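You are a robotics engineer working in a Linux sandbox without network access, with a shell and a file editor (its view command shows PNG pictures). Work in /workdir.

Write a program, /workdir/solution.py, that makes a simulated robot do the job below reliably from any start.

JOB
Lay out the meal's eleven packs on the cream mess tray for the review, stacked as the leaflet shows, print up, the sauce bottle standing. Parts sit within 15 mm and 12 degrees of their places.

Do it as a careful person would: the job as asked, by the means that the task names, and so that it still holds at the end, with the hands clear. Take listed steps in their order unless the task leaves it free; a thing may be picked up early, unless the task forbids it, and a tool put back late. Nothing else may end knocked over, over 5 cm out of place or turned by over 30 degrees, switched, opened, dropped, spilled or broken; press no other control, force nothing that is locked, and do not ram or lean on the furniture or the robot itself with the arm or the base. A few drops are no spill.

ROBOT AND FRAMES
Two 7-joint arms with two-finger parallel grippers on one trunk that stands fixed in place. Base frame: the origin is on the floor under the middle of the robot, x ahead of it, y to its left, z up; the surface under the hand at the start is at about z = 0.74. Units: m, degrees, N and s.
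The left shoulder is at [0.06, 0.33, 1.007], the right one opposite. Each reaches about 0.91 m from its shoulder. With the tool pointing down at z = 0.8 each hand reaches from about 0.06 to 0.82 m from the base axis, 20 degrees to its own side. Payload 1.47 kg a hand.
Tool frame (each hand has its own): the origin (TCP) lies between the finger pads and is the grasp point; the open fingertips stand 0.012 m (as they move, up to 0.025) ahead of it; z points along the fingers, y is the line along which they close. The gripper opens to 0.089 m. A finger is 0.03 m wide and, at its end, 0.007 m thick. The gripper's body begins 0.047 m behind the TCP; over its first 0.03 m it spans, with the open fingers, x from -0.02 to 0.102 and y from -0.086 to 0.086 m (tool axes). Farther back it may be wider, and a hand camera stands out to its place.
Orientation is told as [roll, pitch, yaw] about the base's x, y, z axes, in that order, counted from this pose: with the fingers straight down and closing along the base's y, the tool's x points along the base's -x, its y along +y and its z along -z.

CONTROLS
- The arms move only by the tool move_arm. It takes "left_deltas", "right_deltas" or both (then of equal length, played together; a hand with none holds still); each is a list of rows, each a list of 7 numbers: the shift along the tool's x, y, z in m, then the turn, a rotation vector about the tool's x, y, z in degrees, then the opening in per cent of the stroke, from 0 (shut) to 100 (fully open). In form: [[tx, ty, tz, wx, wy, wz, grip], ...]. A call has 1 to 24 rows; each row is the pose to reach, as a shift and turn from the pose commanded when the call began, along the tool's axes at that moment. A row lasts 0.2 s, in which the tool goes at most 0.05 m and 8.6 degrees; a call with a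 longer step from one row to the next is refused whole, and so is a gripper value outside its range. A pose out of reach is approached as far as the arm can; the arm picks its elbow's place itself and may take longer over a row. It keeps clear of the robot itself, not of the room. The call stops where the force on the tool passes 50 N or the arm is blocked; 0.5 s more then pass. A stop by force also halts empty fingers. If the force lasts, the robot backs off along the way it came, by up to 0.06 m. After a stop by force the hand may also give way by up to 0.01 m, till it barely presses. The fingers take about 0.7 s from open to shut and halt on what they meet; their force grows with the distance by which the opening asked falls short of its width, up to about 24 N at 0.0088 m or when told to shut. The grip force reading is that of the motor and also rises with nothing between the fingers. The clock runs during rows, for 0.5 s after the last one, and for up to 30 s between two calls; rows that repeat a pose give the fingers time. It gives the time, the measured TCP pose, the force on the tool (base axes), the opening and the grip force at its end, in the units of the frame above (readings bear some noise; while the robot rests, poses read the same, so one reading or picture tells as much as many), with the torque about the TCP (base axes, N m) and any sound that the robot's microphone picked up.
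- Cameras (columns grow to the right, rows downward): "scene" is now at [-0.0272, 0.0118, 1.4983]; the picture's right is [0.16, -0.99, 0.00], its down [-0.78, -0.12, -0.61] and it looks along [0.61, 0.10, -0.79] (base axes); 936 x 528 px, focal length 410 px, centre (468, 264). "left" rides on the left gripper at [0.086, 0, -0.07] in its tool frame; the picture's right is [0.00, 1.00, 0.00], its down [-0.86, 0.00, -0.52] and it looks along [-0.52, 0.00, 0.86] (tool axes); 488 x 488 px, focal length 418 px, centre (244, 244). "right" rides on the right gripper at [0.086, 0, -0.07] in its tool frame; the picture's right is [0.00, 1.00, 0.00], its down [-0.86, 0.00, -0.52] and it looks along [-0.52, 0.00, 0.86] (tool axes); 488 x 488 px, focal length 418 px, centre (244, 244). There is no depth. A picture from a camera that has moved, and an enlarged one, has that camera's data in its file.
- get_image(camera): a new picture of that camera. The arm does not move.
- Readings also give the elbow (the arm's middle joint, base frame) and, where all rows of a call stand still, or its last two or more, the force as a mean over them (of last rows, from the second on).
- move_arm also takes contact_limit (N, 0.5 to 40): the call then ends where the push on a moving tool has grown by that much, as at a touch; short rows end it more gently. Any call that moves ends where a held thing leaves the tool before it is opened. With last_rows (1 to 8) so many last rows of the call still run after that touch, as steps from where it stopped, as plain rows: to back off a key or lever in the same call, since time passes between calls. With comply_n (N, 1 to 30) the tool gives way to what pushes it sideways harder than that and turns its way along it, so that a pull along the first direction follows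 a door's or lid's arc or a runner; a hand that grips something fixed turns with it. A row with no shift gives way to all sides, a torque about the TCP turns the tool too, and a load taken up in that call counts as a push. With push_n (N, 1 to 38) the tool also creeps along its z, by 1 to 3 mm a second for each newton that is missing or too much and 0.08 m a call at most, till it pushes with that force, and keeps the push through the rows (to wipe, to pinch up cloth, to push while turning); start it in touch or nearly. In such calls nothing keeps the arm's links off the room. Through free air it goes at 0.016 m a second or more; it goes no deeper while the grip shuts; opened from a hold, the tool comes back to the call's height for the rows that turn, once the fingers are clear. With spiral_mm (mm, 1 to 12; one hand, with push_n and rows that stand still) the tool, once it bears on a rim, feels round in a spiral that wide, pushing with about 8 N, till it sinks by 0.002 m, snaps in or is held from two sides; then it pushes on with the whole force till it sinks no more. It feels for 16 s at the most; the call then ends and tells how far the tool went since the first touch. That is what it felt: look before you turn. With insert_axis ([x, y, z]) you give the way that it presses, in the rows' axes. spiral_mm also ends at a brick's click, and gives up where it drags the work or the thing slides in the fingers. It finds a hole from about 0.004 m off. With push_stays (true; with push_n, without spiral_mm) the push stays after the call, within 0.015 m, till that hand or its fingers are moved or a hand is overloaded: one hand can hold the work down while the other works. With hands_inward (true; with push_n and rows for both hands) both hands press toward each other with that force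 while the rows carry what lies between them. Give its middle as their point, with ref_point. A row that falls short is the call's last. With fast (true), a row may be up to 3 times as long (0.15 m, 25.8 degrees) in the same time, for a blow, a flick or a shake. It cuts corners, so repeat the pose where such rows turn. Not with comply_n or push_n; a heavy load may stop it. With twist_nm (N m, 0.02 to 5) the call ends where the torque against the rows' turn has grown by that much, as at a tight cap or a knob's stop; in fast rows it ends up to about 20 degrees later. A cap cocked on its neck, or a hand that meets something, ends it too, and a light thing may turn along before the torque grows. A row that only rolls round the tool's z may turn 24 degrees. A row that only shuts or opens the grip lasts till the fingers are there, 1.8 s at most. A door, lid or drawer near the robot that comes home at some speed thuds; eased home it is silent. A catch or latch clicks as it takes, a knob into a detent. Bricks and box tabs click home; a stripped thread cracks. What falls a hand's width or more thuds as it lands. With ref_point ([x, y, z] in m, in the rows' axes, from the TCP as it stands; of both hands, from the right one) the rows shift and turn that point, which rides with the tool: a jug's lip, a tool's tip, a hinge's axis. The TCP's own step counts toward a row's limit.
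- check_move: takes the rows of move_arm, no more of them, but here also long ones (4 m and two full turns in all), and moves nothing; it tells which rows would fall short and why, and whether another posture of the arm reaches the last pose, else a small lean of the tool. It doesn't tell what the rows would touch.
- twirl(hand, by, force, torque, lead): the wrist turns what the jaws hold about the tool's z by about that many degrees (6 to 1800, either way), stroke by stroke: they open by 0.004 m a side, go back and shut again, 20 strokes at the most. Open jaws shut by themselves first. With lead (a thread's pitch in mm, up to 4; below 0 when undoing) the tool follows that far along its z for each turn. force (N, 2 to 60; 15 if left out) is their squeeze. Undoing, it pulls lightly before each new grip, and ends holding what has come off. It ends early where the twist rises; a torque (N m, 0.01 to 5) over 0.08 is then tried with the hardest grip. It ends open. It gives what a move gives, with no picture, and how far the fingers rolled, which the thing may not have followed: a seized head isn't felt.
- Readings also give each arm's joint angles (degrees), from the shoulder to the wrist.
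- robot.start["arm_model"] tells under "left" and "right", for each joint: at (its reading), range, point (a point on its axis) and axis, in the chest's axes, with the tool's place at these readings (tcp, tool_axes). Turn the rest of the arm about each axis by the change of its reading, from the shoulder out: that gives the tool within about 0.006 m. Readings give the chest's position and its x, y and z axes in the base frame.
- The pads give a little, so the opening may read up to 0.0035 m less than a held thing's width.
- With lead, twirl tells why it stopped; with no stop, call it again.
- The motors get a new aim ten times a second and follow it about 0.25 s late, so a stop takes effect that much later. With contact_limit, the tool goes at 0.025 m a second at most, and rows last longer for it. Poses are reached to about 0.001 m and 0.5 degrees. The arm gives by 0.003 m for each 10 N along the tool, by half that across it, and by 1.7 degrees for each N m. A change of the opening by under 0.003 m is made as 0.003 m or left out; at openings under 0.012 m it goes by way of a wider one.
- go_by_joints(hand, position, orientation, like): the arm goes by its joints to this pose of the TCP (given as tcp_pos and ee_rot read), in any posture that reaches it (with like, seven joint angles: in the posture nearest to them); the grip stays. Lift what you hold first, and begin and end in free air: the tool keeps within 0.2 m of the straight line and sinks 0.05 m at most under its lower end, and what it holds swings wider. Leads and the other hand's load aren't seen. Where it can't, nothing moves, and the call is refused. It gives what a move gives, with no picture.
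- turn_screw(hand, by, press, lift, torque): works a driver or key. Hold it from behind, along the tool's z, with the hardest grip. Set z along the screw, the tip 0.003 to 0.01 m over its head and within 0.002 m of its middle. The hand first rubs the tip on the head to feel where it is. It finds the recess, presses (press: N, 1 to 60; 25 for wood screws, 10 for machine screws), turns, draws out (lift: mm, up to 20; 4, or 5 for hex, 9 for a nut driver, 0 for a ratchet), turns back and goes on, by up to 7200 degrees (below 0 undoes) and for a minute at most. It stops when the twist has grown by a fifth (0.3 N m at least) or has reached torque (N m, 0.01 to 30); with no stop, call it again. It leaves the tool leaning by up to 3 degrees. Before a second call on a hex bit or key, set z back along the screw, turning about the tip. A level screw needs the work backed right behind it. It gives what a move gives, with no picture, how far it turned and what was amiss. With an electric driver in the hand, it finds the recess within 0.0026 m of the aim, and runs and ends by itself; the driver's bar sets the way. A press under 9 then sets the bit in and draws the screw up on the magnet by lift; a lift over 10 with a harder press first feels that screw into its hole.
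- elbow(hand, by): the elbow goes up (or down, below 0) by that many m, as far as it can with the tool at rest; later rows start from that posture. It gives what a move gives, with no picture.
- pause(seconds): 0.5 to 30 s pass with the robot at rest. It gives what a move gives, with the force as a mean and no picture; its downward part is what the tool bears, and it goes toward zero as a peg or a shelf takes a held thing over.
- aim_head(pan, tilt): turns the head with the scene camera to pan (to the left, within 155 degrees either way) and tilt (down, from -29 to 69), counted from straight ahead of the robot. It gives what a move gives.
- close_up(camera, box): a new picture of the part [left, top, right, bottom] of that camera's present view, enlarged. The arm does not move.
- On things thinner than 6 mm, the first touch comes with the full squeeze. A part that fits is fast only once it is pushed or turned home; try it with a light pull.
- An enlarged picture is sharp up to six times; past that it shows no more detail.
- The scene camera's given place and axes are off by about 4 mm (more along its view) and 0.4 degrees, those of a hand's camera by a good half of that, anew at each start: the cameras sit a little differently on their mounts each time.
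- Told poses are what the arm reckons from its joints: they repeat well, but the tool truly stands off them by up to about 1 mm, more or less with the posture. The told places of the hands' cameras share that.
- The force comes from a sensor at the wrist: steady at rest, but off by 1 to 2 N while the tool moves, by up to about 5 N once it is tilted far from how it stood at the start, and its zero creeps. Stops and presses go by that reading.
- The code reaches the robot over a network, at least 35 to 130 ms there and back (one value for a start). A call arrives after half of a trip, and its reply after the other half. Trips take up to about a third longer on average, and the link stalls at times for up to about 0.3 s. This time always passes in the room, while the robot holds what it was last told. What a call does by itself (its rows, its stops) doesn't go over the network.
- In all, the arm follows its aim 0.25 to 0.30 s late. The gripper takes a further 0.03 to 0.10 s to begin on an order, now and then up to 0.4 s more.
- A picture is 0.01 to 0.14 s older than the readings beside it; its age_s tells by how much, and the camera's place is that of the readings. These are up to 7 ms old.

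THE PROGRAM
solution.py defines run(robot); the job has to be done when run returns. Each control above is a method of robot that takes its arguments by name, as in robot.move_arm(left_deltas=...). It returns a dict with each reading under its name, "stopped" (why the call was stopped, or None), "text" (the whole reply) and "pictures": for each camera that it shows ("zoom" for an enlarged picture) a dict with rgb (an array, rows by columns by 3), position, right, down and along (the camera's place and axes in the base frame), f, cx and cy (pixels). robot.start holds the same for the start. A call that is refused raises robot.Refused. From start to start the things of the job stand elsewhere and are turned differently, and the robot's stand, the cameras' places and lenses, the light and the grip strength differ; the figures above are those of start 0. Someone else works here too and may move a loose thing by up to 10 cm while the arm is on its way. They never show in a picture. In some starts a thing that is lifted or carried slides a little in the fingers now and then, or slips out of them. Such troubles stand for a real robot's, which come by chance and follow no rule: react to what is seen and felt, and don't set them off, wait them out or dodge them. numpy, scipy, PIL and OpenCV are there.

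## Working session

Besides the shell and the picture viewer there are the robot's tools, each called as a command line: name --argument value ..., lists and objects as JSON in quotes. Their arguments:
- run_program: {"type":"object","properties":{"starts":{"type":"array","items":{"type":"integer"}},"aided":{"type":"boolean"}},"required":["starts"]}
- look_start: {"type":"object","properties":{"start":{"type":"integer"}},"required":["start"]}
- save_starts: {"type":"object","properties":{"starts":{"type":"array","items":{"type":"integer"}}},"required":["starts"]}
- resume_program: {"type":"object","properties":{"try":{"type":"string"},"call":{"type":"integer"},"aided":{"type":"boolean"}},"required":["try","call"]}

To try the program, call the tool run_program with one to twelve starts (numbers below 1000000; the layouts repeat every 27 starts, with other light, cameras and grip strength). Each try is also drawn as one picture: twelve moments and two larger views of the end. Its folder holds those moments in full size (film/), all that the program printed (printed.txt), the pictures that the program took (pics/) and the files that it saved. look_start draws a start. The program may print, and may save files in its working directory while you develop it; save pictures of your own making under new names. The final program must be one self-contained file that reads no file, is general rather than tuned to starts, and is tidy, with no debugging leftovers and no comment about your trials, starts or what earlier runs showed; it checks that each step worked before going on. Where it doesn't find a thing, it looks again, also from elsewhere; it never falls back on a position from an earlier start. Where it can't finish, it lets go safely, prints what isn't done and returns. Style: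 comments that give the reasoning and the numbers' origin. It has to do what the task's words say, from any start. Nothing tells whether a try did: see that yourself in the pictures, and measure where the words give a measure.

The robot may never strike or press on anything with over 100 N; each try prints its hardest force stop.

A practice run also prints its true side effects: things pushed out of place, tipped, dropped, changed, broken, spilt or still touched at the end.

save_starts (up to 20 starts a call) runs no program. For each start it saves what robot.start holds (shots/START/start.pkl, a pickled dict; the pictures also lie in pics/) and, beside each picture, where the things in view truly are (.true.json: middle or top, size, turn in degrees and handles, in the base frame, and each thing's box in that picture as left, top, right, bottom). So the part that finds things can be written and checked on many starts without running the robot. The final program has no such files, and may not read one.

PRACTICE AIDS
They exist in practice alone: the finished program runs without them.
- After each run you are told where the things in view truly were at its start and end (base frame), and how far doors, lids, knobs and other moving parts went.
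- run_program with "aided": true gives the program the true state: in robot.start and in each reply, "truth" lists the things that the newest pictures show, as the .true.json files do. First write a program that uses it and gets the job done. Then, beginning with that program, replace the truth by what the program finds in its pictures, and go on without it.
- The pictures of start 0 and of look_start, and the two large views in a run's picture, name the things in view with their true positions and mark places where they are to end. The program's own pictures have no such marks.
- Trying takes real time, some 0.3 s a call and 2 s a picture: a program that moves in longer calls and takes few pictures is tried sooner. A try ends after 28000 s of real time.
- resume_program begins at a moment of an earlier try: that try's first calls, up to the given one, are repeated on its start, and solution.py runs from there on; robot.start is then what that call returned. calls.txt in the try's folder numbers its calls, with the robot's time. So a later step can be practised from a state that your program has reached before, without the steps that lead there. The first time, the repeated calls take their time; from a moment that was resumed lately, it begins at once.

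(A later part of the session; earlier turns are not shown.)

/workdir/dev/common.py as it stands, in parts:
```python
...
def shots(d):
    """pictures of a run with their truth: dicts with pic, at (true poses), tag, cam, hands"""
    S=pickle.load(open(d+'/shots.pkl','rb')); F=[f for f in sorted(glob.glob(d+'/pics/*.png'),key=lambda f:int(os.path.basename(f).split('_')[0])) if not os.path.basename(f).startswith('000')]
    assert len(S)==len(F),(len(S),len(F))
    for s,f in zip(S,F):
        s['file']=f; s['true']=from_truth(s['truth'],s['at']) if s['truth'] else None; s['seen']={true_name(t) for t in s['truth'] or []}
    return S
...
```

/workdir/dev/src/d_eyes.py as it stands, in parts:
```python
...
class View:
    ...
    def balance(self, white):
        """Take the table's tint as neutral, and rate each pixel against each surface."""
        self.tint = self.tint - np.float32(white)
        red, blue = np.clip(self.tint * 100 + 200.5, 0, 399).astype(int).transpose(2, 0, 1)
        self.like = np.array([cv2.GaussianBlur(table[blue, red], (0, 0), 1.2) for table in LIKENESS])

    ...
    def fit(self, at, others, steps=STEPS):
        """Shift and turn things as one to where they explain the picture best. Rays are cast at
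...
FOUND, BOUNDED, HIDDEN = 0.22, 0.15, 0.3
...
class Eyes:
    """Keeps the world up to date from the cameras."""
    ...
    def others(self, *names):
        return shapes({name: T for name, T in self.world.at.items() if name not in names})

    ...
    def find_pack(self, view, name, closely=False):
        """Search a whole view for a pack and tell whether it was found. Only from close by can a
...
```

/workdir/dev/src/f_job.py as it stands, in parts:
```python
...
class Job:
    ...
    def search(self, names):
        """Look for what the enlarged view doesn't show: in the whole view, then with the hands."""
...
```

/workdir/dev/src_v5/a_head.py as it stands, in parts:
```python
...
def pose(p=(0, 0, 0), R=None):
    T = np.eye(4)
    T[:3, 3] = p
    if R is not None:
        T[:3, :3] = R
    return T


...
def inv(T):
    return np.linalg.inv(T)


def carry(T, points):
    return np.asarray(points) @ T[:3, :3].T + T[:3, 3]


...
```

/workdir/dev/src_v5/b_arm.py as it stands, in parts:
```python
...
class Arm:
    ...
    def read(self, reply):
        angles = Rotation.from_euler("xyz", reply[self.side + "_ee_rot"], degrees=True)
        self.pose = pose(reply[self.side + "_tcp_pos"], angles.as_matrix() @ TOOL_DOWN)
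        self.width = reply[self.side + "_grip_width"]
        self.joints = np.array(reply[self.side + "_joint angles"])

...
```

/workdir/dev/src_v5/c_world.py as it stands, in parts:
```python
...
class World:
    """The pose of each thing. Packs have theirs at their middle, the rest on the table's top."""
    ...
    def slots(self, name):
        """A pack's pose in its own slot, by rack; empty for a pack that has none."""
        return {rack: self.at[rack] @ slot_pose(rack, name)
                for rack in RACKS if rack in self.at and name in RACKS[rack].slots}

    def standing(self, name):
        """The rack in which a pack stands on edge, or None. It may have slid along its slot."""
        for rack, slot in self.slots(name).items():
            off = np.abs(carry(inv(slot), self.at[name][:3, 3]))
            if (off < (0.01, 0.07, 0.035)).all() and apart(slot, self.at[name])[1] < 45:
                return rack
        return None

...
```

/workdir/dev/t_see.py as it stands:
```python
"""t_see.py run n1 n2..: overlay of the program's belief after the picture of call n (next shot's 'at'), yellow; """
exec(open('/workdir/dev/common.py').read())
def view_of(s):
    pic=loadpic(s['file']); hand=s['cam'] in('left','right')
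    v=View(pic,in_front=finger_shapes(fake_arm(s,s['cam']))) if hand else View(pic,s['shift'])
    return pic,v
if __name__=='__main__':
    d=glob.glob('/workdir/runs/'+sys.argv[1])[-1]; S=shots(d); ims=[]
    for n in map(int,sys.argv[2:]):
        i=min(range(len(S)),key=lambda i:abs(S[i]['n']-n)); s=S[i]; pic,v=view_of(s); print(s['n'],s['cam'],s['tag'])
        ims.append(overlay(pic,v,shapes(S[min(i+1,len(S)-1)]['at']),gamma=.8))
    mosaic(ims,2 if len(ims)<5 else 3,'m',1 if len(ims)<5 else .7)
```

run_program --starts '[29,5,8,28]' --aided true

```text
start 29: the program ran to its end; ended at 230 s after 131 calls; force stops 0; side effects: none; picture: runs/026_start29/film.png
truly, at the start (base frame, m): mess tray middle [0.474, -0.006, 0.749], turned -167.0 degrees; stew carton middle [0.567, -0.436, 0.809], turned -123.0 degrees; heater sleeve middle [0.593, -0.396, 0.806], turned -123.0 degrees; raisin pouch middle [0.692, -0.348, 0.802], turned -123.0 degrees; cake pouch middle [0.594, -0.286, 0.802], turned -123.0 degrees; sundries pack middle [0.618, -0.357, 0.798], turned -123.0 degrees; cracker pouch middle [0.624, 0.237, 0.791], turned -90.0 degrees; jam pouch middle [0.785, 0.27, 0.748], turned 152.0 degrees; mint roll middle [0.6, 0.333, 0.749], turned -69.0 degrees; orange drink sachet middle [0.624, 0.19, 0.787], turned -90.0 degrees; match box middle [0.389, 0.201, 0.748], turned 162.0 degrees; mini sauce bottle middle [0.908, 0.353, 0.772], turned 101.0 degrees; pouch rack middle [0.624, 0.213, 0.764], turned -90.0 degrees; pouch rack middle [0.605, -0.376, 0.764], turned -123.0 degrees
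truly, at the end (base frame, m): mess tray middle [0.474, -0.006, 0.749], turned -167.0 degrees; stew carton middle [0.378, -0.035, 0.753], turned 11.0 degrees; heater sleeve middle [0.375, -0.031, 0.768], turned 13.0 degrees; raisin pouch middle [0.692, -0.348, 0.802], turned 58.0 degrees; cake pouch middle [0.595, -0.286, 0.802], turned 58.0 degrees; sundries pack middle [0.618, -0.356, 0.798], turned 58.0 degrees; cracker pouch middle [0.501, 0.0, 0.751], turned 13.0 degrees; jam pouch middle [0.785, 0.27, 0.748], turned 152.0 degrees; mint roll middle [0.6, 0.333, 0.749], turned -69.0 degrees; orange drink sachet middle [0.584, 0.067, 0.747], turned 13.0 degrees; match box middle [0.389, 0.201, 0.748], turned 162.0 degrees; mini sauce bottle middle [0.908, 0.353, 0.772], turned 101.0 degrees; pouch rack middle [0.605, -0.376, 0.764], turned -123.0 degrees
stew: stopped in row 5 (right hand): the held thing left the tool; the commanded pose is now the measured one
stew: x
Not done: cake, raisins, sundries, matches, mints, jam, bottle.
cra sac ste ! mis-ste18/1 (-111 449/90) ste mis-ste17/0 DROP-low ! mis-ste19/0 (-18 18/3) id0~0/15 ste:sli mis-ste16/1 (-5 6/2) hea

start 5: the program ran to its end; ended at 241 s after 134 calls; force stops 0; side effects: none; picture: runs/026_start5/film.png
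truly, at the start (base frame, m): mess tray middle [0.616, 0.008, 0.749], turned -176.0 degrees; stew carton middle [0.693, -0.393, 0.809], turned -75.0 degrees; heater sleeve middle [0.68, -0.348, 0.806], turned -75.0 degrees; raisin pouch middle [0.711, -0.242, 0.802], turned -75.0 degrees; cake pouch middle [0.599, -0.273, 0.802], turned -75.0 degrees; sundries pack middle [0.668, -0.303, 0.798], turned -75.0 degrees; cracker pouch middle [0.725, 0.266, 0.791], turned -88.0 degrees; jam pouch middle [0.747, 0.358, 0.748], turned -29.0 degrees; mint roll middle [0.556, 0.321, 0.749], turned 114.0 degrees; orange drink sachet middle [0.727, 0.219, 0.787], turned -88.0 degrees; match box middle [0.893, 0.379, 0.748], turned -13.0 degrees; mini sauce bottle middle [0.857, 0.444, 0.772], turned -25.0 degrees
truly, at the end (base frame, m): mess tray middle [0.614, 0.009, 0.749], turned -175.0 degrees; stew carton middle [0.51, 0.0, 0.753], turned -180.0 degrees; heater sleeve middle [0.505, -0.002, 0.768], turned -175.0 degrees; raisin pouch middle [0.711, -0.242, 0.802], turned 97.0 degrees; cake pouch middle [0.599, -0.273, 0.802], turned 97.0 degrees; sundries pack middle [0.668, -0.303, 0.798], turned 97.0 degrees; cracker pouch middle [0.636, 0.008, 0.751], turned 5.0 degrees; jam pouch middle [0.747, 0.358, 0.748], turned -29.0 degrees; mint roll middle [0.556, 0.321, 0.749], turned 114.0 degrees; orange drink sachet middle [0.731, 0.061, 0.747], turned 5.0 degrees; match box middle [0.893, 0.379, 0.748], turned -13.0 degrees; mini sauce bottle middle [0.857, 0.444, 0.772], turned -25.0 degrees
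stew: x
stew: stopped in row 4 (right hand): the force on the tool changed by as much as was asked; the commanded pose now lies on the row's line, as far along as the tool got
Not done: cake, raisins, sundries, matches, mints, jam, bottle.
cra sac ste DROP-low ! (21 4/1) id0~9/10 ste:sli mis-ste12/3 ! (21 3/0) id0~9/10 ste:sli hea

start 8: the program ran to its end; ended at 217 s after 118 calls; force stops 0; side effects: none; picture: runs/026_start8/film.png
truly, at the start (base frame, m): mess tray middle [0.607, -0.05, 0.749], turned -1.0 degrees; stew carton middle [0.612, -0.384, 0.809], turned -76.0 degrees; heater sleeve middle [0.6, -0.339, 0.806], turned -76.0 degrees; raisin pouch middle [0.634, -0.233, 0.802], turned -76.0 degrees; cake pouch middle [0.521, -0.262, 0.802], turned -76.0 degrees; sundries pack middle [0.589, -0.293, 0.798], turned -76.0 degrees; cracker pouch middle [0.702, 0.228, 0.791], turned -62.0 degrees; jam pouch middle [0.478, 0.228, 0.748], turned -102.0 degrees; mint roll middle [0.886, 0.148, 0.749], turned -132.0 degrees; orange drink sachet middle [0.725, 0.187, 0.787], turned -62.0 degrees; match box middle [0.663, 0.348, 0.748], turned 144.0 degrees; mini sauce bottle middle [0.775, 0.394, 0.772], turned -147.0 degrees; pouch rack middle [0.595, -0.316, 0.764], turned -76.0 degrees; pouch rack middle [0.713, 0.208, 0.764], turned -62.0 degrees
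truly, at the end (base frame, m): mess tray middle [0.606, -0.051, 0.749], turned -1.0 degrees; stew carton middle [0.712, -0.052, 0.753], turned -176.0 degrees; heater sleeve middle [0.711, -0.049, 0.768], turned -179.0 degrees; raisin pouch middle [0.634, -0.233, 0.802], turned 104.0 degrees; cake pouch middle [0.521, -0.262, 0.802], turned 104.0 degrees; sundries pack middle [0.589, -0.293, 0.798], turned 104.0 degrees; cracker pouch middle [0.589, -0.051, 0.751], turned -1.0 degrees; jam pouch middle [0.478, 0.228, 0.748], turned -102.0 degrees; mint roll middle [0.886, 0.148, 0.749], turned -132.0 degrees; orange drink sachet middle [0.481, -0.095, 0.747], turned -1.0 degrees; match box middle [0.663, 0.348, 0.748], turned 144.0 degrees; mini sauce bottle middle [0.775, 0.394, 0.772], turned -147.0 degrees
stew: x
Not done: cake, raisins, sundries, matches, mints, jam, bottle.
mis-sma14/1 mis-mat13/1 mis-min17/1 mis-bot15/0 cra sac ste DROP-low ! (-16 -3/1) id0~8/11 ste:sli hea

start 28: the program ran to its end; ended at 319 s after 186 calls; force stops 0; side effects: none; picture: runs/026_start28/film.png
truly, at the start (base frame, m): mess tray middle [0.486, -0.044, 0.749], turned 162.0 degrees; stew carton middle [0.644, -0.408, 0.809], turned -84.0 degrees; heater sleeve middle [0.639, -0.361, 0.806], turned -84.0 degrees; raisin pouch middle [0.686, -0.261, 0.802], turned -84.0 degrees; cake pouch middle [0.57, -0.274, 0.802], turned -84.0 degrees; sundries pack middle [0.634, -0.314, 0.798], turned -84.0 degrees; cracker pouch middle [0.637, 0.283, 0.791], turned -109.0 degrees; jam pouch middle [0.639, 0.42, 0.748], turned -85.0 degrees; mint roll middle [0.411, 0.219, 0.749], turned -25.0 degrees; orange drink sachet middle [0.621, 0.238, 0.787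], turned -109.0 degrees; match box middle [0.778, 0.466, 0.748], turned 52.0 degrees; mini sauce bottle middle [0.793, 0.253, 0.772], turned 106.0 degrees; pouch rack middle [0.629, 0.26, 0.764], turned -109.0 degrees
truly, at the end (base frame, m): mess tray middle [0.487, -0.045, 0.749], turned 162.0 degrees; stew carton middle [0.39, -0.012, 0.753], turned -19.0 degrees; heater sleeve middle [0.384, -0.012, 0.768], turned -17.0 degrees; raisin pouch middle [0.686, -0.261, 0.802], turned 98.0 degrees; cake pouch middle [0.57, -0.274, 0.802], turned 98.0 degrees; sundries pack middle [0.634, -0.314, 0.798], turned 98.0 degrees; cracker pouch middle [0.503, -0.049, 0.751], turned -18.0 degrees; jam pouch middle [0.639, 0.42, 0.748], turned -85.0 degrees; mint roll middle [0.411, 0.219, 0.749], turned -25.0 degrees; orange drink sachet middle [0.621, -0.036, 0.747], turned -17.0 degrees; match box middle [0.778, 0.466, 0.748], turned 52.0 degrees; mini sauce bottle middle [0.793, 0.253, 0.772], turned 106.0 degrees
stew: x
stew: stopped in row 4 (right hand): the force on the tool changed by as much as was asked; the commanded pose now lies on the row's line, as far along as the tool got
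stew: stopped in row 3 (left hand): the held thing left the tool; the commanded pose is now the measured one
Not done: cake, raisins, sundries, matches, mints, jam, bottle.
cra sac ste DROP-low ! lost-stew id0~9/11 cra:sli ste:sli ! lost-stew id0~9/11 ste:sli (-7 5/2) ste:sli ! (-7 -2/2) hea (-11 0/1) hea:sli
```

```bash
cd /workdir/dev; diff -r src src_v5 | head -5; sed -n '/DROP low/,$p' ../runs/026_start28/log.txt | grep -v "swing\|INK" | cut -c1-230 | head -70
```

```text
diff -r src/d_eyes.py src_v5/d_eyes.py
380,381c380
<         pack on edge be told from a flat one: the right outline accounts for the most of its patch.
<         The thin packs stand on edge nowhere but in their racks."""
---
73 t129.4 DROP low
73 t129.4 SETBACK x
74 t130.8   move r 4  -> [0.4709, -0.0377, 0.9267] [-44.9, 0.1, -107.6] F[-0.3, 0.4, 0.1] w0.0 j [22, 37, 0, 77, 28, 103, -54]  
76 t132.9 LOST stew
83 t144.6   move r 2  -> [0.32, -0.5599, 1.04] [-0.1, -0.1, 160.1] F[0.2, 0.2, -0.3] w0.0888 j [-40, -26, -2, 130, -1, 76, -21]  
88 t151.4 IDENT stew [ 0.421 -0.021  0.754] tilt 0 true 9 off 11
88 t151.4 slide cracker left cost 0.0 grip 0.0 width 0.042
89 t153.9   move l 2  -> [0.3203, 0.56, 1.0397] [0.0, 0.2, -160.0] F[0.1, -0.1, 0.0] w0.0421 j [-40, -26, -1, 130, 0, 76, -21]  
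93 t161.8   move l 4 {'contact_limit': 4} -> [0.514, -0.0494, 0.7981] [0.0, 0.0, 132.4] F[0.1, -0.1, 0.0] w0.0421 j [39, 35, 1, 98, -1, 48, -7]  
94 t164.5   move l 12 {'contact_limit': 3.0} -> [0.5139, -0.05, 0.7822] [0.0, 0.0, 132.4] F[0.1, 0.3, -0.1] w0.0421 j [39, 36, 1, 98, -1, 46, -7] stopped in row 11 (left hand): the force on the tool changed by as much as was asked
95 t166.3   move l 6 {'push_n': 4} -> [0.5001, -0.0473, 0.7815] [0.0, 0.1, 132.9] F[1.6, 0.4, 4.1] w0.0421 j [39, 34, 1, 101, -1, 44, -6]  
96 t167.7   move l 4  -> [0.4984, -0.0468, 0.8388] [0.0, 0.0, 132.9] F[0.0, 0.0, -0.4] w0.0421 j [39, 29, 2, 100, -1, 51, -6]  
99 t171.0 RESULT cracker(5 -1/0) true (7 0 0/0)
99 t171.0 slide stew right cost 0.0 grip 0.0 width 0.078
100 t173.6   move r 2  -> [0.3197, -0.5598, 1.04] [0.2, -0.2, 159.9] F[-0.1, 0.2, -0.1] w0.078 j [-40, -26, -1, 130, -1, 76, -21]  
104 t181.4   move r 4 {'contact_limit': 4} -> [0.4175, -0.0215, 0.797] [0.0, 0.2, -139.9] F[-0.4, 0.3, 1.0] w0.078 j [40, 16, 1, 128, 0, 36, 1] stopped in row 4 (right hand): the force on the tool changed by as much as was asked; 
104 t181.4 SETBACK stopped in row 4 (right hand): the force on the tool changed by as much as was asked; the commanded pose now lies on the row's line, as far along as the tool got
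105 t182.8   move r 4  -> [0.4172, -0.0216, 0.8566] [-0.1, 0.2, -139.9] F[0.2, 0.3, -0.4] w0.078 j [39, 9, 2, 126, 0, 45, 1]  
108 t186.9 LOST stew
115 t199.0   move r 2  -> [0.3202, -0.5596, 1.0397] [-0.1, 0.0, 159.9] F[0.1, 0.4, -0.1] w0.0888 j [-40, -26, -1, 130, 0, 76, -21]  
120 t206.1 IDENT stew [ 0.42  -0.019  0.754] tilt 0 true 9 off 11
120 t206.1 slide stew left cost 0.0 grip 0.0 width 0.078
121 t208.3   move l 2  -> [0.32, 0.5602, 1.0399] [0.0, 0.1, -160.0] F[-0.1, 0.1, 0.0] w0.078 j [-40, -26, -2, 130, -1, 76, -21]  
125 t216.7   move l 4 {'contact_limit': 4} -> [0.4177, -0.0176, 0.7952] [-0.1, 0.1, 131.9] F[-0.1, 0.3, 0.4] w0.078 j [43, 20, 1, 122, -1, 38, -3]  
126 t217.8   move l 12 {'contact_limit': 3.0} -> [0.4175, -0.0178, 0.7952] [-0.1, 0.1, 131.9] F[-0.2, 0.0, 0.3] w0.078 j [43, 20, 1, 122, -1, 38, -3] stopped in row 2 (left hand): the force on the tool changed by as much as was as
127 t220.8   move l 12 {'push_n': 9} -> [0.3861, -0.0115, 0.78] [0.0, 0.0, 132.8] F[1.7, -0.6, 3.3] w0.0789 j [44, 18, 2, 128, -1, 34, 0]  
128 t222.2   move l 4  -> [0.3843, -0.0098, 0.8367] [0.2, -0.3, 132.8] F[0.0, 0.1, -0.3] w0.078 j [44, 11, 2, 127, 0, 43, -1]  
131 t227.0 RESULT stew(-7 5/2) true (-4 6 -0/1)
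132 t228.9   move r 2  -> [0.3199, -0.5592, 1.04] [0.0, -0.1, 160.0] F[0.0, 0.1, -0.1] w0.0888 j [-40, -26, -1, 130, 0, 76, -21]  
133 t230.9   move l 2  -> [0.3198, 0.5601, 1.0404] [0.0, 0.0, -160.2] F[0.2, 0.0, 0.0] w0.0888 j [-40, -26, -2, 130, -1, 76, -21]  
138 t238.0 IDENT stew [ 0.388 -0.021  0.754] tilt 0 true 0 off 2
138 t238.0 slide stew left cost 0.0 grip 0.0 width 0.078
139 t239.8   move l 2  -> [0.32, 0.56, 1.0405] [0.0, -0.1, -159.8] F[0.1, 0.0, 0.1] w0.078 j [-40, -26, -1, 129, -1, 76, -21]  
143 t247.5   move l 4 {'contact_limit': 4} -> [0.3909, -0.0186, 0.7953] [0.0, 0.0, 131.0] F[0.0, 0.1, 0.2] w0.078 j [45, 18, 2, 126, -1, 37, -2]  
144 t250.1   move l 12 {'contact_limit': 3.0} -> [0.3913, -0.0188, 0.7802] [0.0, 0.0, 131.0] F[0.1, 0.4, 0.6] w0.078 j [45, 20, 2, 126, -1, 34, -2] stopped in row 10 (left hand): the force on the tool changed by as much as was ask
145 t251.4   move l 4 {'push_n': 9} -> [0.3916, -0.011, 0.7794] [-0.1, 0.2, 132.5] F[0.1, -0.2, 9.7] w0.0791 j [44, 19, 2, 127, -1, 34, -1]  
146 t252.4   move l 4  -> [0.3901, -0.009, 0.8047] [-0.2, -0.1, 132.5] F[0.2, 0.0, 0.1] w0.078 j [44, 15, 2, 127, -1, 38, -1] stopped in row 3 (left hand): the held thing left the tool; the commanded pose is now the measured one 
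146 t252.4 SETBACK stopped in row 3 (left hand): the held thing left the tool; the commanded pose is now the measured one
147 t253.2   move l 1  -> [0.3902, -0.0087, 0.824] [-0.2, -0.1, 132.5] F[0.1, 0.2, 0.0] w0.078 j [44, 13, 2, 127, -1, 41, -1]  
150 t258.0 RESULT stew(-7 -2/2) true (-3 -1 -0/1)
151 t259.8   move r 2  -> [0.3199, -0.5592, 1.04] [0.0, -0.1, 160.0] F[0.1, -0.2, -0.2] w0.0888 j [-40, -26, -1, 130, 0, 76, -21]  
152 t261.8   move l 2  -> [0.32, 0.5601, 1.0399] [0.0, -0.2, -160.0] F[0.2, 0.0, 0.2] w0.0888 j [-40, -26, -1, 130, -1, 76, -21]  
157 t269.4 IDENT stew [ 0.39  -0.008  0.754] tilt 0 true 0 off 4
157 t269.4 lay heater right cost 0.0 grip 0.0 width 0.008
158 t271.2   move r 2  -> [0.3199, -0.5592, 1.04] [0.0, -0.1, 160.0] F[-0.1, 0.2, 0.0] w0.0297 j [-40, -26, -1, 130, 0, 76, -21]  
161 t276.3   move r 4 {'contact_limit': 4} -> [0.641, -0.3626, 0.874] [0.0, 0.0, -173.2] F[-0.1, 0.4, -0.1] w0.0297 j [-3, 26, 0, 97, 0, 56, -10]  
162 t277.7   move r 4 {'contact_limit': 3.0} -> [0.6409, -0.3628, 0.859] [0.0, 0.0, -173.2] F[-0.1, 0.1, -0.2] w0.0297 j [-3, 28, 0, 98, 0, 54, -10]  
163 t279.1   move r 2  -> [0.6408, -0.3628, 0.8588] [0.0, 0.0, -173.2] F[0.1, 0.3, -0.6] w0.008 j [-3, 28, 0, 98, 0, 54, -10]  
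164 t280.6   move r 5  -> [0.6412, -0.3624, 0.9092] [0.0, 0.0, -173.2] F[0.0, 0.0, -0.5] w0.008 j [-3, 24, 0, 94, 0, 61, -10]  
165 t281.5   move r 1  -> [0.6409, -0.3625, 0.9288] [0.0, -0.1, -173.2] F[0.0, 0.3, -0.6] w0.008 j [-3, 23, 0, 92, 0, 64, -10]  
170 t288.1   move r 2  -> [0.4166, -0.0208, 0.864] [-45.2, 0.0, -107.6] F[-0.2, 0.5, 0.0] w0.008 j [25, 32, 1, 95, 29, 89, -56]  
171 t290.3   move r 8 {'contact_limit': 2.0} -> [0.416, -0.0206, 0.8416] [-45.1, 0.0, -107.6] F[-0.3, 0.4, 0.4] w0.008 j [25, 34, 1, 95, 29, 86, -57] stopped in row 8 (right hand): the force on the tool changed by as much as was a
172 t291.6   move r 2  -> [0.4161, -0.0206, 0.8416] [-45.1, 0.0, -107.6] F[-0.1, 0.4, 0.2] w0.034 j [25, 34, 1, 95, 29, 86, -57]  
173 t295.6   move r 17  -> [0.4611, -0.0344, 0.8788] [-44.9, 0.1, -107.7] F[-0.4, 0.3, 0.0] w0.034 j [22, 38, 2, 83, 27, 95, -55]  
175 t298.5 RESULT heater(-11 0/1) true (-7 1 0/0)
175 t298.5 slide heater right cost 0.0 grip 0.0 width 0.072
176 t301.7   move r 2  -> [0.32, -0.5604, 1.0401] [0.1, 0.0, 160.0] F[-0.1, 0.2, -0.4] w0.072 j [-40, -26, -1, 130, -1, 76, -21]  
180 t309.5   move r 4 {'contact_limit': 4} -> [0.3961, -0.0158, 0.8051] [-0.2, -0.1, -138.2] F[-0.1, 0.2, -0.2] w0.072 j [42, 13, 0, 130, 0, 37, 1]  
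181 t312.1   move r 12 {'contact_limit': 3.0} -> [0.3959, -0.0154, 0.7903] [0.0, 0.0, -138.3] F[-0.1, 0.0, 0.5] w0.072 j [43, 15, 0, 131, 0, 34, 2] stopped in row 11 (right hand): the force on the tool changed by as much as was as
182 t313.5   move r 4 {'push_n': 4} -> [0.3859, -0.0121, 0.79] [0.1, 0.3, -137.0] F[0.9, -1.4, 4.8] w0.0729 j [43, 14, 1, 132, -1, 34, 2]  
183 t314.9   move r 4  -> [0.3843, -0.0125, 0.8477] [0.0, 0.1, -136.9] F[-0.3, 0.1, -0.4] w0.072 j [43, 7, 2, 130, 0, 43, 2]  
186 t318.9 RESULT heater(-1 0/0) true (2 0 0/1)
186 t318.9 SPENT {'go_by_joints': 151, 'aim_head': 2, 'get_image': 30, 'close_up': 30, 'move_arm': 149} total 402
186 t318.9 BRIEF cra:lay sac:lay ste:lay DROP-low ! lost-stew id0~9/11 cra:sli ste:sli ! lost-stew id0~9/11 ste:sli (-7 5/2) ste:sli ! (-7 -2/2) hea:lay (-11 0/1) hea:sli
```

```bash
cd /workdir/dev; sed -n '/lay stew/,/DROP low/p' ../runs/026_start29/log.txt | grep -v "INK" | cut -c1-230 | head -50; echo; sed -n '/lay stew/,+14p' ../runs/023_start141/log.txt | cut -c1-230 | head -20
```

```text
55 t104.4 lay stew right cost 0.2 grip 0.0 width 0.021
56 t107.7   move r 2  -> [0.3202, -0.5605, 1.0396] [-0.1, 0.0, 160.0] F[-0.1, -0.1, 0.2] w0.0426 j [-40, -26, -2, 130, -1, 76, -21]  
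57 t109.4   swing r -> [0.5708, -0.434, 0.9239] [0.3, -0.4, 147.6] w0.0426 j [-12, 12, 0, 109, 0, 59, 21] off 0 
59 t112.6   move r 4 {'contact_limit': 4} -> [0.5667, -0.4362, 0.8802] [0.1, 0.0, 146.9] F[-0.2, 0.0, 0.4] w0.0426 j [-12, 15, 0, 114, 0, 52, 21]  
60 t114.0   move r 4 {'contact_limit': 3.0} -> [0.5672, -0.436, 0.8648] [0.2, 0.0, 146.9] F[0.1, -0.1, 0.2] w0.0426 j [-12, 16, 0, 114, 0, 50, 21]  
61 t115.2   move r 2  -> [0.5674, -0.4358, 0.865] [0.1, 0.0, 147.1] F[-0.1, 0.0, 0.2] w0.0209 j [-12, 16, 0, 114, 0, 50, 21]  
62 t116.8   move r 5  -> [0.5673, -0.4358, 0.9152] [0.1, 0.1, 147.0] F[-0.5, 0.3, -0.4] w0.0 j [-12, 12, 0, 111, 0, 57, 21] stopped in row 5 (right hand): the held thing left the tool; the commanded pose is now the measured one 
62 t116.8 SETBACK stopped in row 5 (right hand): the held thing left the tool; the commanded pose is now the measured one
63 t118.2   move r 4  -> [0.5668, -0.4355, 0.9747] [0.1, 0.0, 146.9] F[0.1, 0.1, 0.2] w0.0 j [-11, 9, 0, 105, 0, 66, 21]  
64 t120.7   swing r -> [0.3208, -0.56, 1.0401] [0.0, 0.2, 160.0] w0.0 j [-40, -26, -1, 130, 0, 76, -21] off 2 
65 t120.7 MISSEEN stew 18/1
65 t120.7 RESULT stew(-111 449/90) true (-99 439 56/90)
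65 t120.7 lay stew right cost 0.6 grip 0.0 width 0.021
66 t124.6   move r 2  -> [0.3196, -0.5602, 1.0398] [0.0, 0.2, 160.0] F[0.2, 0.0, 0.3] w0.0433 j [-40, -26, -1, 130, 0, 76, -21]  
67 t127.9   swing r -> [0.582, -0.4424, 0.925] [-0.2, 0.0, -32.4] w0.0433 j [-58, 22, 52, 105, -19, 62, -146] off 2 
68 t127.9 MISSEEN stew 17/0
69 t131.1   move r 4 {'contact_limit': 4} -> [0.5831, -0.4396, 0.8799] [-0.2, 0.1, -32.6] F[0.0, 0.0, 0.4] w0.0433 j [-55, 25, 49, 108, -23, 57, -144]  
70 t132.5   move r 4 {'contact_limit': 3.0} -> [0.5825, -0.4393, 0.865] [-0.2, 0.1, -32.6] F[0.3, 0.2, 0.5] w0.0433 j [-55, 27, 48, 109, -24, 55, -143]  
71 t133.9   move r 2  -> [0.5814, -0.4417, 0.8653] [-0.6, 0.0, -32.7] F[-2.4, -2.4, 1.4] w0.0209 j [-54, 26, 48, 109, -24, 55, -142]  
72 t135.6   move r 5  -> [0.5824, -0.4395, 0.9144] [-0.2, 0.0, -32.6] F[-0.5, 0.0, -2.7] w0.0209 j [-56, 22, 50, 106, -20, 61, -146]  
73 t136.9   move r 2  -> [0.583, -0.4391, 0.9751] [-0.2, 0.0, -32.5] F[0.0, 0.0, -2.5] w0.0209 j [-57, 18, 52, 100, -16, 69, -148]  
74 t138.0   swing r -> [0.5303, -0.4409, 1.0369] [-11.1, -0.8, -33.8] w0.0209 j [-58, 6, 52, 101, -15, 81, -149] off 1 
75 t141.3   swing r -> [0.4951, -0.2289, 1.0098] [-14.9, -19.4, -142.8] w0.0209 j [-12, 16, 26, 90, 0, 99, -20] off 0 
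76 t144.7   swing r -> [0.3702, -0.0447, 1.0063] [44.8, -1.4, 105.9] w0.0209 j [33, 26, 1, 80, 15, 117, 109] off 0 
77 t145.9   swing r -> [0.4006, -0.0241, 0.8909] [45.3, -0.1, 102.7] w0.0209 j [33, 38, 0, 80, 15, 105, 109] off 0 
78 t146.7   move r 1  -> [0.4009, -0.0229, 0.8723] [45.0, -0.1, 102.7] F[0.0, -0.4, -2.0] w0.0209 j [34, 39, 0, 81, 15, 103, 108]  
80 t148.0   move r 2  -> [0.4003, -0.0237, 0.8522] [44.9, 0.1, 102.7] F[-0.1, -0.1, -2.1] w0.0209 j [34, 40, 0, 82, 15, 100, 108]  
81 t149.3   move r 2  -> [0.4004, -0.0235, 0.8523] [44.9, 0.1, 102.7] F[0.5, 0.3, 0.1] w0.0285 j [34, 40, 0, 82, 15, 100, 108]  
82 t150.1   move r 1  -> [0.4273, -0.0172, 0.8799] [44.8, 0.1, 102.7] F[0.1, 0.2, -0.3] w0.0285 j [33, 44, 0, 71, 15, 108, 109]  
83 t151.5   move r 2  -> [0.4273, -0.0173, 0.8803] [44.8, 0.0, 102.7] F[0.2, 0.0, 0.1] w0.0 j [33, 44, 0, 71, 15, 108, 109]  
83 t151.5 DROP low

47 t88.9 lay stew right cost 2.1 grip 1.6 width 0.021
48 t95.3   move r 2  -> [0.32, -0.5594, 1.04] [-0.1, -0.1, 160.1] F[-0.4, 0.0, -0.4] w0.0432 j [-40, -26, -1, 130, 0, 76, -21]  
49 t97.2   swing r -> [0.6391, -0.3521, 0.9251] [0.0, -0.2, -172.2] w0.0432 j [-3, 23, 0, 94, 0, 64, -10] off 0 
51 t100.7   move r 4 {'contact_limit': 4} -> [0.6349, -0.3509, 0.8796] [0.0, -0.1, -171.7] F[-0.3, 0.1, -0.3] w0.0432 j [-3, 25, 1, 98, 0, 57, -10]  
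52 t102.2   move r 4 {'contact_limit': 3.0} -> [0.6354, -0.3509, 0.8657] [0.0, 0.0, -171.7] F[-0.2, -0.2, -0.1] w0.0432 j [-3, 26, 1, 99, 0, 55, -10]  
53 t103.7   move r 2  -> [0.6354, -0.3512, 0.8646] [0.0, 0.0, -171.8] F[0.0, 0.0, 0.0] w0.0208 j [-3, 26, 1, 99, 0, 55, -10]  
54 t105.8   move r 5  -> [0.6352, -0.3514, 0.9151] [0.0, 0.0, -171.8] F[-0.3, 0.0, 0.1] w0.0 j [-3, 23, 1, 96, 0, 62, -10] stopped in row 5 (right hand): the held thing left the tool; the commanded pose is now the measured one 
54 t105.8 SETBACK stopped in row 5 (right hand): the held thing left the tool; the commanded pose is now the measured one
55 t106.6   move r 4  -> [0.6343, -0.3513, 0.9261] [0.0, -0.1, -171.8] F[-0.6, 0.1, -0.1] w0.0 j [-3, 22, 1, 95, 0, 63, -10] stopped in row 1 (right hand): the held thing left the tool; the commanded pose is now the measured one 
56 t109.3   swing r -> [0.3206, -0.5599, 1.04] [0.0, 0.0, 160.1] w0.0 j [-40, -26, -1, 130, -1, 76, -21] off 2 
57 t109.3 RESULT stew(281 -86/90) true (283 -85 56/90)
58 t113.3   move r 2  -> [0.3197, -0.5601, 1.0403] [0.0, 0.0, 160.1] F[0.0, 0.3, -0.1] w0.0888 j [-40, -26, -1, 130, -1, 76, -21]  
59 t115.2   swing r -> [0.4781, -0.4971, 0.964] [5.5, 26.9, 170.2] w0.0888 j [-21, -19, -1, 148, -1, 24, -10] off 0 
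60 t117.1   swing r -> [0.5143, -0.3495, 0.9534] [0.3, 55.0, 177.9] w0.0888 j [-2, -13, 0, 166, 0, -28, 0] off 0 
62 t119.4   swing r -> [0.4776, -0.4983, 0.9642] [5.3, 27.2, 170.0] w0.0888 j [-21, -19, -1, 148, 0, 24, -10] off 1 
63 t121.3 lay stew right cost 2.1 grip 1.6 width 0.021
64 t125.9   move r 2  -> [0.3202, -0.56, 1.0397] [0.0, -0.1, 159.8] F[0.0, 0.1, 0.1] w0.0432 j [-40, -26, -1, 130, -1, 76, -21]  
65 t128.5   swing r -> [0.61, -0.3585, 0.9626] [0.0, 0.2, -168.3] w0.0429 j [-3, 16, 0, 98, 0, 66, -15] off 0 
66 t128.5 MISSEEN stew 67/3
67 t132.9   move r 4 {'contact_limit': 4} -> [0.6025, -0.3531, 0.9185] [0.0, 0.2, -169.5] F[-0.1, 0.1, -0.1] w0.0432 j [-2, 16, 0, 104, 0, 59, -13]  
```

```bash
cd /workdir/dev; cat > t_along.py <<'E'
"""after a pack fell back in its slot: true vs found offset along the slot (replayed)"""
exec(open('/workdir/dev/t_see.py').read().split("if __name__")[0])
import re
from multiprocessing import Pool
def work(d):
    S=shots(d); out=[]
    for s in S:
        if s['cam']!='zoom' or not s['tag'].startswith('lay') or not s['true']: continue
        name=s['tag'].split()[-1]
        if name in s['at'] or name not in s['seen']: continue
        tw=World(); tw.at=s['true']; rack=tw.standing(name)
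        if not rack: continue
        pic,v=view_of(s); v.balance(s['white']['scene']); w=World(); w.at=dict(s['at']); e=Eyes(None,w); w.lost[name]=tw.at[name][:3,3]
        tr=carry(inv(tw.slots(name)[rack]),tw.at[name][:3,3])*1e3
        slot=w.slots(name)[rack]; f0=v.fit({name:slot},e.others(name),(0.0002,))
        ok=e.find_pack(v,name)
        if not ok: out.append(f'{d[-12:]} {name} true {tr.round(0)} NOT FOUND fit0 {f0.fit:.2f} shown {f0.shown:.2f}'); continue
        f1=v.fit({name:w.at[name]},e.others(name),(0.0002,))
        out.append(f'{d[-12:]} {name} true {tr.round(0)} found {(carry(inv(slot),w.at[name][:3,3])*1e3).round(0)} fit0 {f0.fit:.2f} shown {f0.shown:.2f} fit1 {f1.fit:.2f} shown {f1.shown:.2f}')
    return out
if __name__=='__main__':
    for r in Pool(2).imap(work,sorted(sum([glob.glob('/workdir/runs/'+a) for a in sys.argv[1:]],[]))):
        for l in r: print(l,flush=True)
E
OMP_NUM_THREADS=1 python3 t_along.py '023_start141' '024_*' '025_*' '026_start29'
```

```text
023_start141 stew true [ -0. -23.  -1.] found [ 10. -47.   3.] fit0 0.45 shown 0.76 fit1 0.23 shown 0.72
s/024_start1 cracker true [ 0. -1. -0.] found [ 0.  0. -0.] fit0 0.39 shown 0.73 fit1 0.40 shown 0.73
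s/024_start1 sachet true [ 0. -2. -0.] found [ 0.  1. -0.] fit0 0.81 shown 0.61 fit1 0.79 shown 0.61
s/024_start1 stew true [-0. -1. -4.] found [ 10. -30.   0.] fit0 0.54 shown 0.70 fit1 0.29 shown 0.68
s/024_start1 heater true [  2.  -1. -12.] NOT FOUND fit0 -0.37 shown 0.74
024_start141 cracker true [ 0. -1. -0.] found [ 0. -1.  0.] fit0 0.60 shown 0.71 fit1 0.60 shown 0.71
024_start141 sachet true [-0. -1. -1.] found [ 0. -2.  0.] fit0 0.78 shown 0.58 fit1 0.79 shown 0.58
024_start141 stew true [0. 2. 3.] found [0. 2. 0.] fit0 0.56 shown 0.75 fit1 0.56 shown 0.75
024_start141 heater true [-0. -0. -1.] found [0. 1. 0.] fit0 0.59 shown 0.78 fit1 0.59 shown 0.78
024_start141 cake true [ -0.  -2. -28.] found [  0.  -1. -29.] fit0 -0.65 shown 0.90 fit1 0.82 shown 0.99
/024_start19 cracker true [ 0.  1. -0.] found [0. 6. 0.] fit0 0.26 shown 0.91 fit1 0.26 shown 0.91
/024_start19 cracker true [ 0. -2. -1.] found [ 0.  1. -0.] fit0 0.16 shown 0.91 fit1 0.16 shown 0.91
/024_start19 stew true [-0.  1.  0.] found [ 0. -1.  0.] fit0 0.58 shown 0.76 fit1 0.57 shown 0.76
/024_start19 cake true [ 0.  3. -0.] found [ 0. -0.  0.] fit0 0.78 shown 0.89 fit1 0.77 shown 0.90
/024_start19 raisins true [-0.  1. -0.] found [ 0.  2. -0.] fit0 0.63 shown 0.87 fit1 0.62 shown 0.86
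/024_start28 cracker true [-0.  0.  1.] found [0. 6. 0.] fit0 0.37 shown 0.73 fit1 0.44 shown 0.72
/024_start28 sachet true [-0.  0.  1.] found [0. 5. 0.] fit0 0.69 shown 0.61 fit1 0.72 shown 0.61
/024_start28 stew true [-0. -2.  1.] found [ 0. -4.  0.] fit0 0.42 shown 0.71 fit1 0.42 shown 0.70
/024_start28 heater true [  1.   1. -10.] found [ 0. -9.  0.] fit0 0.07 shown 0.74 fit1 0.03 shown 0.74
/024_start28 cake true [-0.  5.  1.] found [ 0. -1.  0.] fit0 0.87 shown 0.84 fit1 0.87 shown 0.85
/024_start28 raisins true [-0.  1.  0.] found [0. 1. 0.] fit0 0.72 shown 0.82 fit1 0.72 shown 0.82
/024_start29 cracker true [-0.  0.  4.] found [-0.  3.  0.] fit0 0.61 shown 0.90 fit1 0.63 shown 0.90
/024_start29 sachet true [-0. -2.  0.] found [ 0.  2. -0.] fit0 0.80 shown 0.79 fit1 0.80 shown 0.80
/024_start29 stew true [-0. -1. -1.] found [ 0. -6. -0.] fit0 0.52 shown 1.00 fit1 0.52 shown 1.00
/024_start29 stew true [-0. -1. -1.] found [ 0. 11. -0.] fit0 0.25 shown 1.00 fit1 0.24 shown 1.00
/024_start29 stew true [-0. -1. -1.] found [  0. -14.   0.] fit0 0.48 shown 1.00 fit1 0.49 shown 1.00
/024_start29 stew true [-0.  0. -1.] found [0. 4. 0.] fit0 0.13 shown 1.00 fit1 0.14 shown 1.00
/024_start29 stew true [-0.  0. -1.] found [ 0. -6.  0.] fit0 0.48 shown 1.00 fit1 0.48 shown 1.00
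/024_start29 stew true [-0.  0. -1.] found [ 0. -7. -0.] fit0 0.47 shown 1.00 fit1 0.48 shown 1.00
/024_start29 stew true [-0.  0. -1.] found [ 0. -8. -0.] fit0 0.46 shown 1.00 fit1 0.45 shown 1.00
/024_start29 stew true [-0.  0. -1.] found [ 0. -6.  0.] fit0 0.46 shown 1.00 fit1 0.46 shown 1.00
/024_start29 stew true [-0.  0. -1.] found [  0. -19.   0.] fit0 0.44 shown 1.00 fit1 0.43 shown 1.00
s/024_start5 sachet true [-0. -6.  1.] found [-0.  4. -0.] fit0 0.81 shown 0.80 fit1 0.79 shown 0.82
s/024_start8 sachet true [ 0. -1. -0.] found [0. 3. 0.] fit0 0.40 shown 0.85 fit1 0.40 shown 0.87
s/024_start8 stew true [-0. -1. -2.] found [ 10. -34. -18.] fit0 0.60 shown 0.65 fit1 0.41 shown 0.66
s/024_start8 cake true [ 0.  5. -1.] found [ 0.  2. -0.] fit0 0.73 shown 0.84 fit1 0.74 shown 0.85
s/024_start8 raisins true [ -0.   2. -25.] found [  0.   3. -26.] fit0 -0.50 shown 0.83 fit1 0.62 shown 0.87
s/024_start9 cracker true [0. 2. 1.] found [0. 3. 0.] fit0 0.54 shown 0.86 fit1 0.55 shown 0.86
s/024_start9 stew true [-0.  3.  0.] found [ 58. -43. -65.] fit0 0.56 shown 0.53 fit1 0.58 shown 0.57
s/024_start9 heater true [-0. -1. -0.] found [ 14. -17. -15.] fit0 0.52 shown 0.68 fit1 0.37 shown 0.74
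s/024_start9 cake true [0. 2. 1.] found [  7.  -9. -26.] fit0 0.78 shown 0.80 fit1 0.41 shown 0.84
s/024_start9 raisins true [0. 0. 0.] found [ 0. -1.  0.] fit0 0.68 shown 0.79 fit1 0.67 shown 0.79
s/025_start1 cracker true [ 0. -0. -1.] found [0. 2. 0.] fit0 0.37 shown 0.73 fit1 0.38 shown 0.74
s/025_start1 sachet true [-0. -2.  0.] found [ 0.  1. -0.] fit0 0.80 shown 0.61 fit1 0.80 shown 0.61
s/025_start1 stew true [-0.  0. -3.] found [ 0. -0.  0.] fit0 0.54 shown 0.70 fit1 0.54 shown 0.70
s/025_start1 cake true [-0.  3. -2.] found [0. 2. 0.] fit0 0.84 shown 0.87 fit1 0.84 shown 0.87
s/025_start1 raisins true [-0.  2. -1.] found [0. 5. 0.] fit0 0.65 shown 0.84 fit1 0.68 shown 0.83
s/025_start1 sundries true [-0.  1. -3.] found [0. 3. 0.] fit0 0.59 shown 0.78 fit1 0.58 shown 0.78
025_start141 cracker true [ 0. -1. -1.] found [0. 1. 0.] fit0 0.61 shown 0.70 fit1 0.61 shown 0.70
025_start141 sachet true [-0.  1.  0.] found [ 0. -1.  0.] fit0 0.76 shown 0.58 fit1 0.75 shown 0.58
025_start141 stew true [0. 2. 1.] found [ 0.  4. -0.] fit0 0.54 shown 0.75 fit1 0.56 shown 0.75
025_start141 heater true [-0.  2.  1.] found [0. 4. 0.] fit0 0.40 shown 0.76 fit1 0.41 shown 0.76
/025_start28 cracker true [0. 3. 1.] found [0. 9. 0.] fit0 0.36 shown 0.73 fit1 0.43 shown 0.73
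/025_start28 sachet true [-0. -1.  1.] found [ 0.  5. -0.] fit0 0.70 shown 0.60 fit1 0.70 shown 0.62
/025_start28 stew true [-0. -0.  2.] found [ 0. 18. 20.] fit0 0.41 shown 0.71 fit1 0.28 shown 0.54
/025_start28 cake true [0. 2. 3.] found [0. 0. 0.] fit0 0.87 shown 0.84 fit1 0.86 shown 0.84
/025_start28 raisins true [-0. -1.  2.] found [0. 0. 0.] fit0 0.67 shown 0.83 fit1 0.66 shown 0.83
/025_start29 cracker true [-0.  0.  2.] found [-0.  3.  0.] fit0 0.75 shown 0.90 fit1 0.75 shown 0.90
/025_start29 sachet true [-0. -0.  2.] found [-0.  4.  0.] fit0 0.75 shown 0.78 fit1 0.78 shown 0.78
s/025_start5 sachet true [ 0. -5.  1.] found [0. 0. 0.] fit0 0.80 shown 0.80 fit1 0.80 shown 0.80
s/025_start8 sachet true [-0. -2. -1.] found [ 0.  2. -0.] fit0 0.48 shown 0.85 fit1 0.48 shown 0.84
s/025_start8 stew true [-0. -1. -1.] found [ 10. -36. -20.] fit0 0.62 shown 0.64 fit1 0.36 shown 0.68
s/025_start8 cake true [0. 5. 0.] found [ 0. -2.  0.] fit0 0.80 shown 0.85 fit1 0.77 shown 0.84
s/025_start9 cracker true [ 0.  0. -2.] found [ 0. -0.  0.] fit0 0.49 shown 0.90 fit1 0.49 shown 0.90
s/025_start9 stew true [-0.  1.  0.] found [ 58. -50. -60.] fit0 0.57 shown 0.53 fit1 0.58 shown 0.54
s/025_start9 heater true [ 0. -0.  2.] found [ 14. -33. -15.] fit0 0.49 shown 0.68 fit1 0.27 shown 0.72
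s/025_start9 cake true [0. 1. 1.] found [ 0. -4.  0.] fit0 0.76 shown 0.79 fit1 0.76 shown 0.79
s/025_start9 raisins true [ 0.  0. -0.] found [ 0. -1.  0.] fit0 0.67 shown 0.78 fit1 0.67 shown 0.79
/026_start29 stew true [-0.  1. -0.] found [  0. -17.   0.] fit0 0.55 shown 1.00 fit1 0.57 shown 1.00
```

```bash
cd /workdir/dev; cat > t_slot.py <<'E'
"""fit of the plain slot pose: pack truly there / not there; and fit along the slot"""
exec(open('/workdir/dev/t_see.py').read().split("if __name__")[0])
from multiprocessing import Pool
AL=np.arange(-0.04,0.041,0.01)
def work(d):
    S=shots(d); out=[]; last={}
    for k,s in enumerate(S):
        if not s['true'] or not s['at'] or 'big rack' not in s['at'] or 'small rack' not in s['at']: continue
        hand=s['cam'] in('left','right')
        if not hand and s['cam']!='zoom': continue
        cam='scene' if not hand else s['cam']
        if cam not in s['white']: continue
        if not s['tag'] or (k%3 and s['tag'].split()[-1] in s['at']): continue
        if hand and s['hands'][cam][0][2]<0.9: continue
        name=s['tag'].split()[-1]
        tw=World(); tw.at=s['true']; w=World(); w.at=dict(s['at']); e=Eyes(None,w)
        if not w.slots(name) or name not in tw.at: continue
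        if name not in s['seen']: continue
        pic,v=view_of(s); v.balance(s['white'][cam]); slot=list(w.slots(name).values())[0]
        tr=carry(inv(list(tw.slots(name).values())[0]),tw.at[name][:3,3])*1e3
        o=e.others(name); F=[v.fit({name:slot@pose((0,a,0))},o,(0.0002,)) for a in AL]
        out.append((d[-12:],s['n'],cam,name,tr,[f.fit for f in F],[f.shown for f in F],[f.bounded for f in F],name in s['at']))
    return out
if __name__=='__main__':
    R=sum(Pool(2).map(work,sorted(sum([glob.glob('/workdir/runs/'+a) for a in sys.argv[1:]],[])),1),[])
    pickle.dump(R,open('/tmp/slot.pkl','wb')); print(len(R))
E
time OMP_NUM_THREADS=1 python3 t_slot.py '020_*' '023_*' '024_*' '025_*' '026_*' '022_*' 2>&1 | tail -5
python3 - <<'E'
import pickle,numpy as np
np.set_printoptions(precision=2,suppress=True,linewidth=200)
R=pickle.load(open('/tmp/slot.pkl','rb')); AL=np.arange(-40,41,10)
for cam in ('scene','hand'):
  for name in 'cracker sachet stew heater cake raisins sundries'.split():
    Q=[r for r in R if r[3]==name and (r[2]=='scene')==(cam=='scene') and r[6][4]>.3]
    no=[max(np.array(r[5])-0.003*abs(AL)) for r in Q if np.linalg.norm(r[4])>90]; yes=[r for r in Q if abs(r[4][0])<4 and abs(r[4][2])<5]
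    err=[AL[np.argmax(np.array(r[5])-0.003*abs(AL))]-r[4][1] for r in yes]
    print(cam,name,'absent',len(no),np.sort(no)[-3:],'present',len(yes),np.sort([r[5][4] for r in yes])[:3],'along err',np.sort(np.abs(err))[-4:].round(0))
for r in R:
    if abs(r[4][0])<4 and abs(r[4][2])<5 and abs(r[4][1])>10: print(r[:5],np.array(r[5]))
E
```

```text
559
scene cracker absent 50 [-0.4  -0.39 -0.37] present 16 [0.16 0.26 0.33] along err [ 2.  7. 10. 10.]
scene sachet absent 35 [0.07 0.75 0.9 ] present 12 [0.4  0.48 0.69] along err [ 2.  5.  6. 10.]
scene stew absent 51 [-0.27 -0.16 -0.05] present 23 [0.13 0.25 0.41] along err [ 2.  2.  3. 13.]
scene heater absent 40 [-0.26 -0.13 -0.06] present 4 [0.4  0.49 0.52] along err [0. 0. 1. 2.]
scene cake absent 38 [-0.56 -0.53 -0.07] present 8 [0.73 0.76 0.78] along err [3. 5. 5. 5.]
scene raisins absent 46 [-0.05 -0.03 -0.03] present 6 [0.63 0.65 0.67] along err [1. 1. 1. 2.]
scene sundries absent 45 [0.92 0.92 0.96] present 1 [0.59] along err [1.]
hand cracker absent 9 [-0.39 -0.38 -0.36] present 0 [] along err []
hand sachet absent 0 [] present 0 [] along err []
hand stew absent 0 [] present 29 [-0.02 -0.    0.03] along err [19. 38. 40. 40.]
hand heater absent 0 [] present 12 [0.27 0.43 0.63] along err [ 1.  1.  3. 41.]
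hand cake absent 0 [] present 13 [0.67 0.68 0.71] along err [1. 1. 9. 9.]
hand raisins absent 4 [-0.93 -0.12 -0.06] present 14 [0.51 0.57 0.62] along err [ 9.  9. 10. 10.]
hand sundries absent 4 [-0.86 -0.82 -0.81] present 5 [0.65 0.66 0.75] along err [0. 0. 1. 1.]
('023_start141', 57, 'scene', 'stew', array([ -0.  , -22.97,  -0.64])) [0.4  0.46 0.5  0.49 0.45 0.42 0.35 0.27 0.2 ]
('023_start141', 61, 'right', 'stew', array([ -0.  , -18.4 ,   0.26])) [0.57 0.58 0.58 0.55 0.5  0.44 0.38 0.3  0.24]
('023_start141', 76, 'right', 'stew', array([ -0.  , -18.4 ,   0.26])) [0.58 0.6  0.61 0.59 0.54 0.5  0.43 0.36 0.29]
('023_start141', 96, 'right', 'stew', array([ -0.  , -18.54,   1.25])) [0.77 0.76 0.75 0.7  0.65 0.59 0.5  0.42 0.34]
('023_start141', 111, 'right', 'stew', array([ -0.  , -18.54,   1.25])) [0.5  0.59 0.65 0.67 0.68 0.69 0.68 0.66 0.65]
('023_start141', 128, 'right', 'stew', array([ -0.  , -18.54,   1.25])) [0.76 0.78 0.78 0.78 0.78 0.77 0.76 0.76 0.76]
('023_start141', 147, 'right', 'stew', array([ -0.  , -18.54,   1.25])) [0.79 0.8  0.8  0.78 0.74 0.68 0.62 0.55 0.49]
('023_start141', 167, 'right', 'stew', array([ -0.  , -18.54,   1.25])) [0.77 0.78 0.78 0.78 0.78 0.78 0.75 0.73 0.73]
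('023_start141', 188, 'right', 'stew', array([ -0.  , -18.54,   1.25])) [0.63 0.63 0.65 0.62 0.57 0.52 0.46 0.37 0.29]
real	2m21.959s
user	4m29.789s
sys	0m6.502s
```

```bash
cd /workdir/dev; python3 - <<'E'
import pickle,numpy as np,glob,re
np.set_printoptions(precision=2,suppress=True,linewidth=200)
R=pickle.load(open('/tmp/slot.pkl','rb')); AL=np.arange(-40,41,10)
for r in R:
    if r[2]=='scene' and r[6][4]>.3 and np.linalg.norm(r[4])>90 and max(np.array(r[5])-0.002*abs(AL))>0.0:
        d=glob.glob('/workdir/runs/*'+r[0].split('/')[-1])[0]; L=open(d+'/log.txt').read()
        print(r[0],r[1],r[3],max(r[5]).round(2),'survey' if re.search(r'^%d t\S+ (RESULT|LOST)'%r[1],L,re.M) else 'arm out')
E
```

```text
020_start105 166 sundries 0.97 arm out
023_start140 164 sundries 0.96 arm out
024_start141 160 sachet 0.96 arm out
/024_start19 290 sundries 0.93 arm out
s/024_start8 89 sachet 0.14 arm out
s/025_start5 154 sachet 0.85 arm out
```

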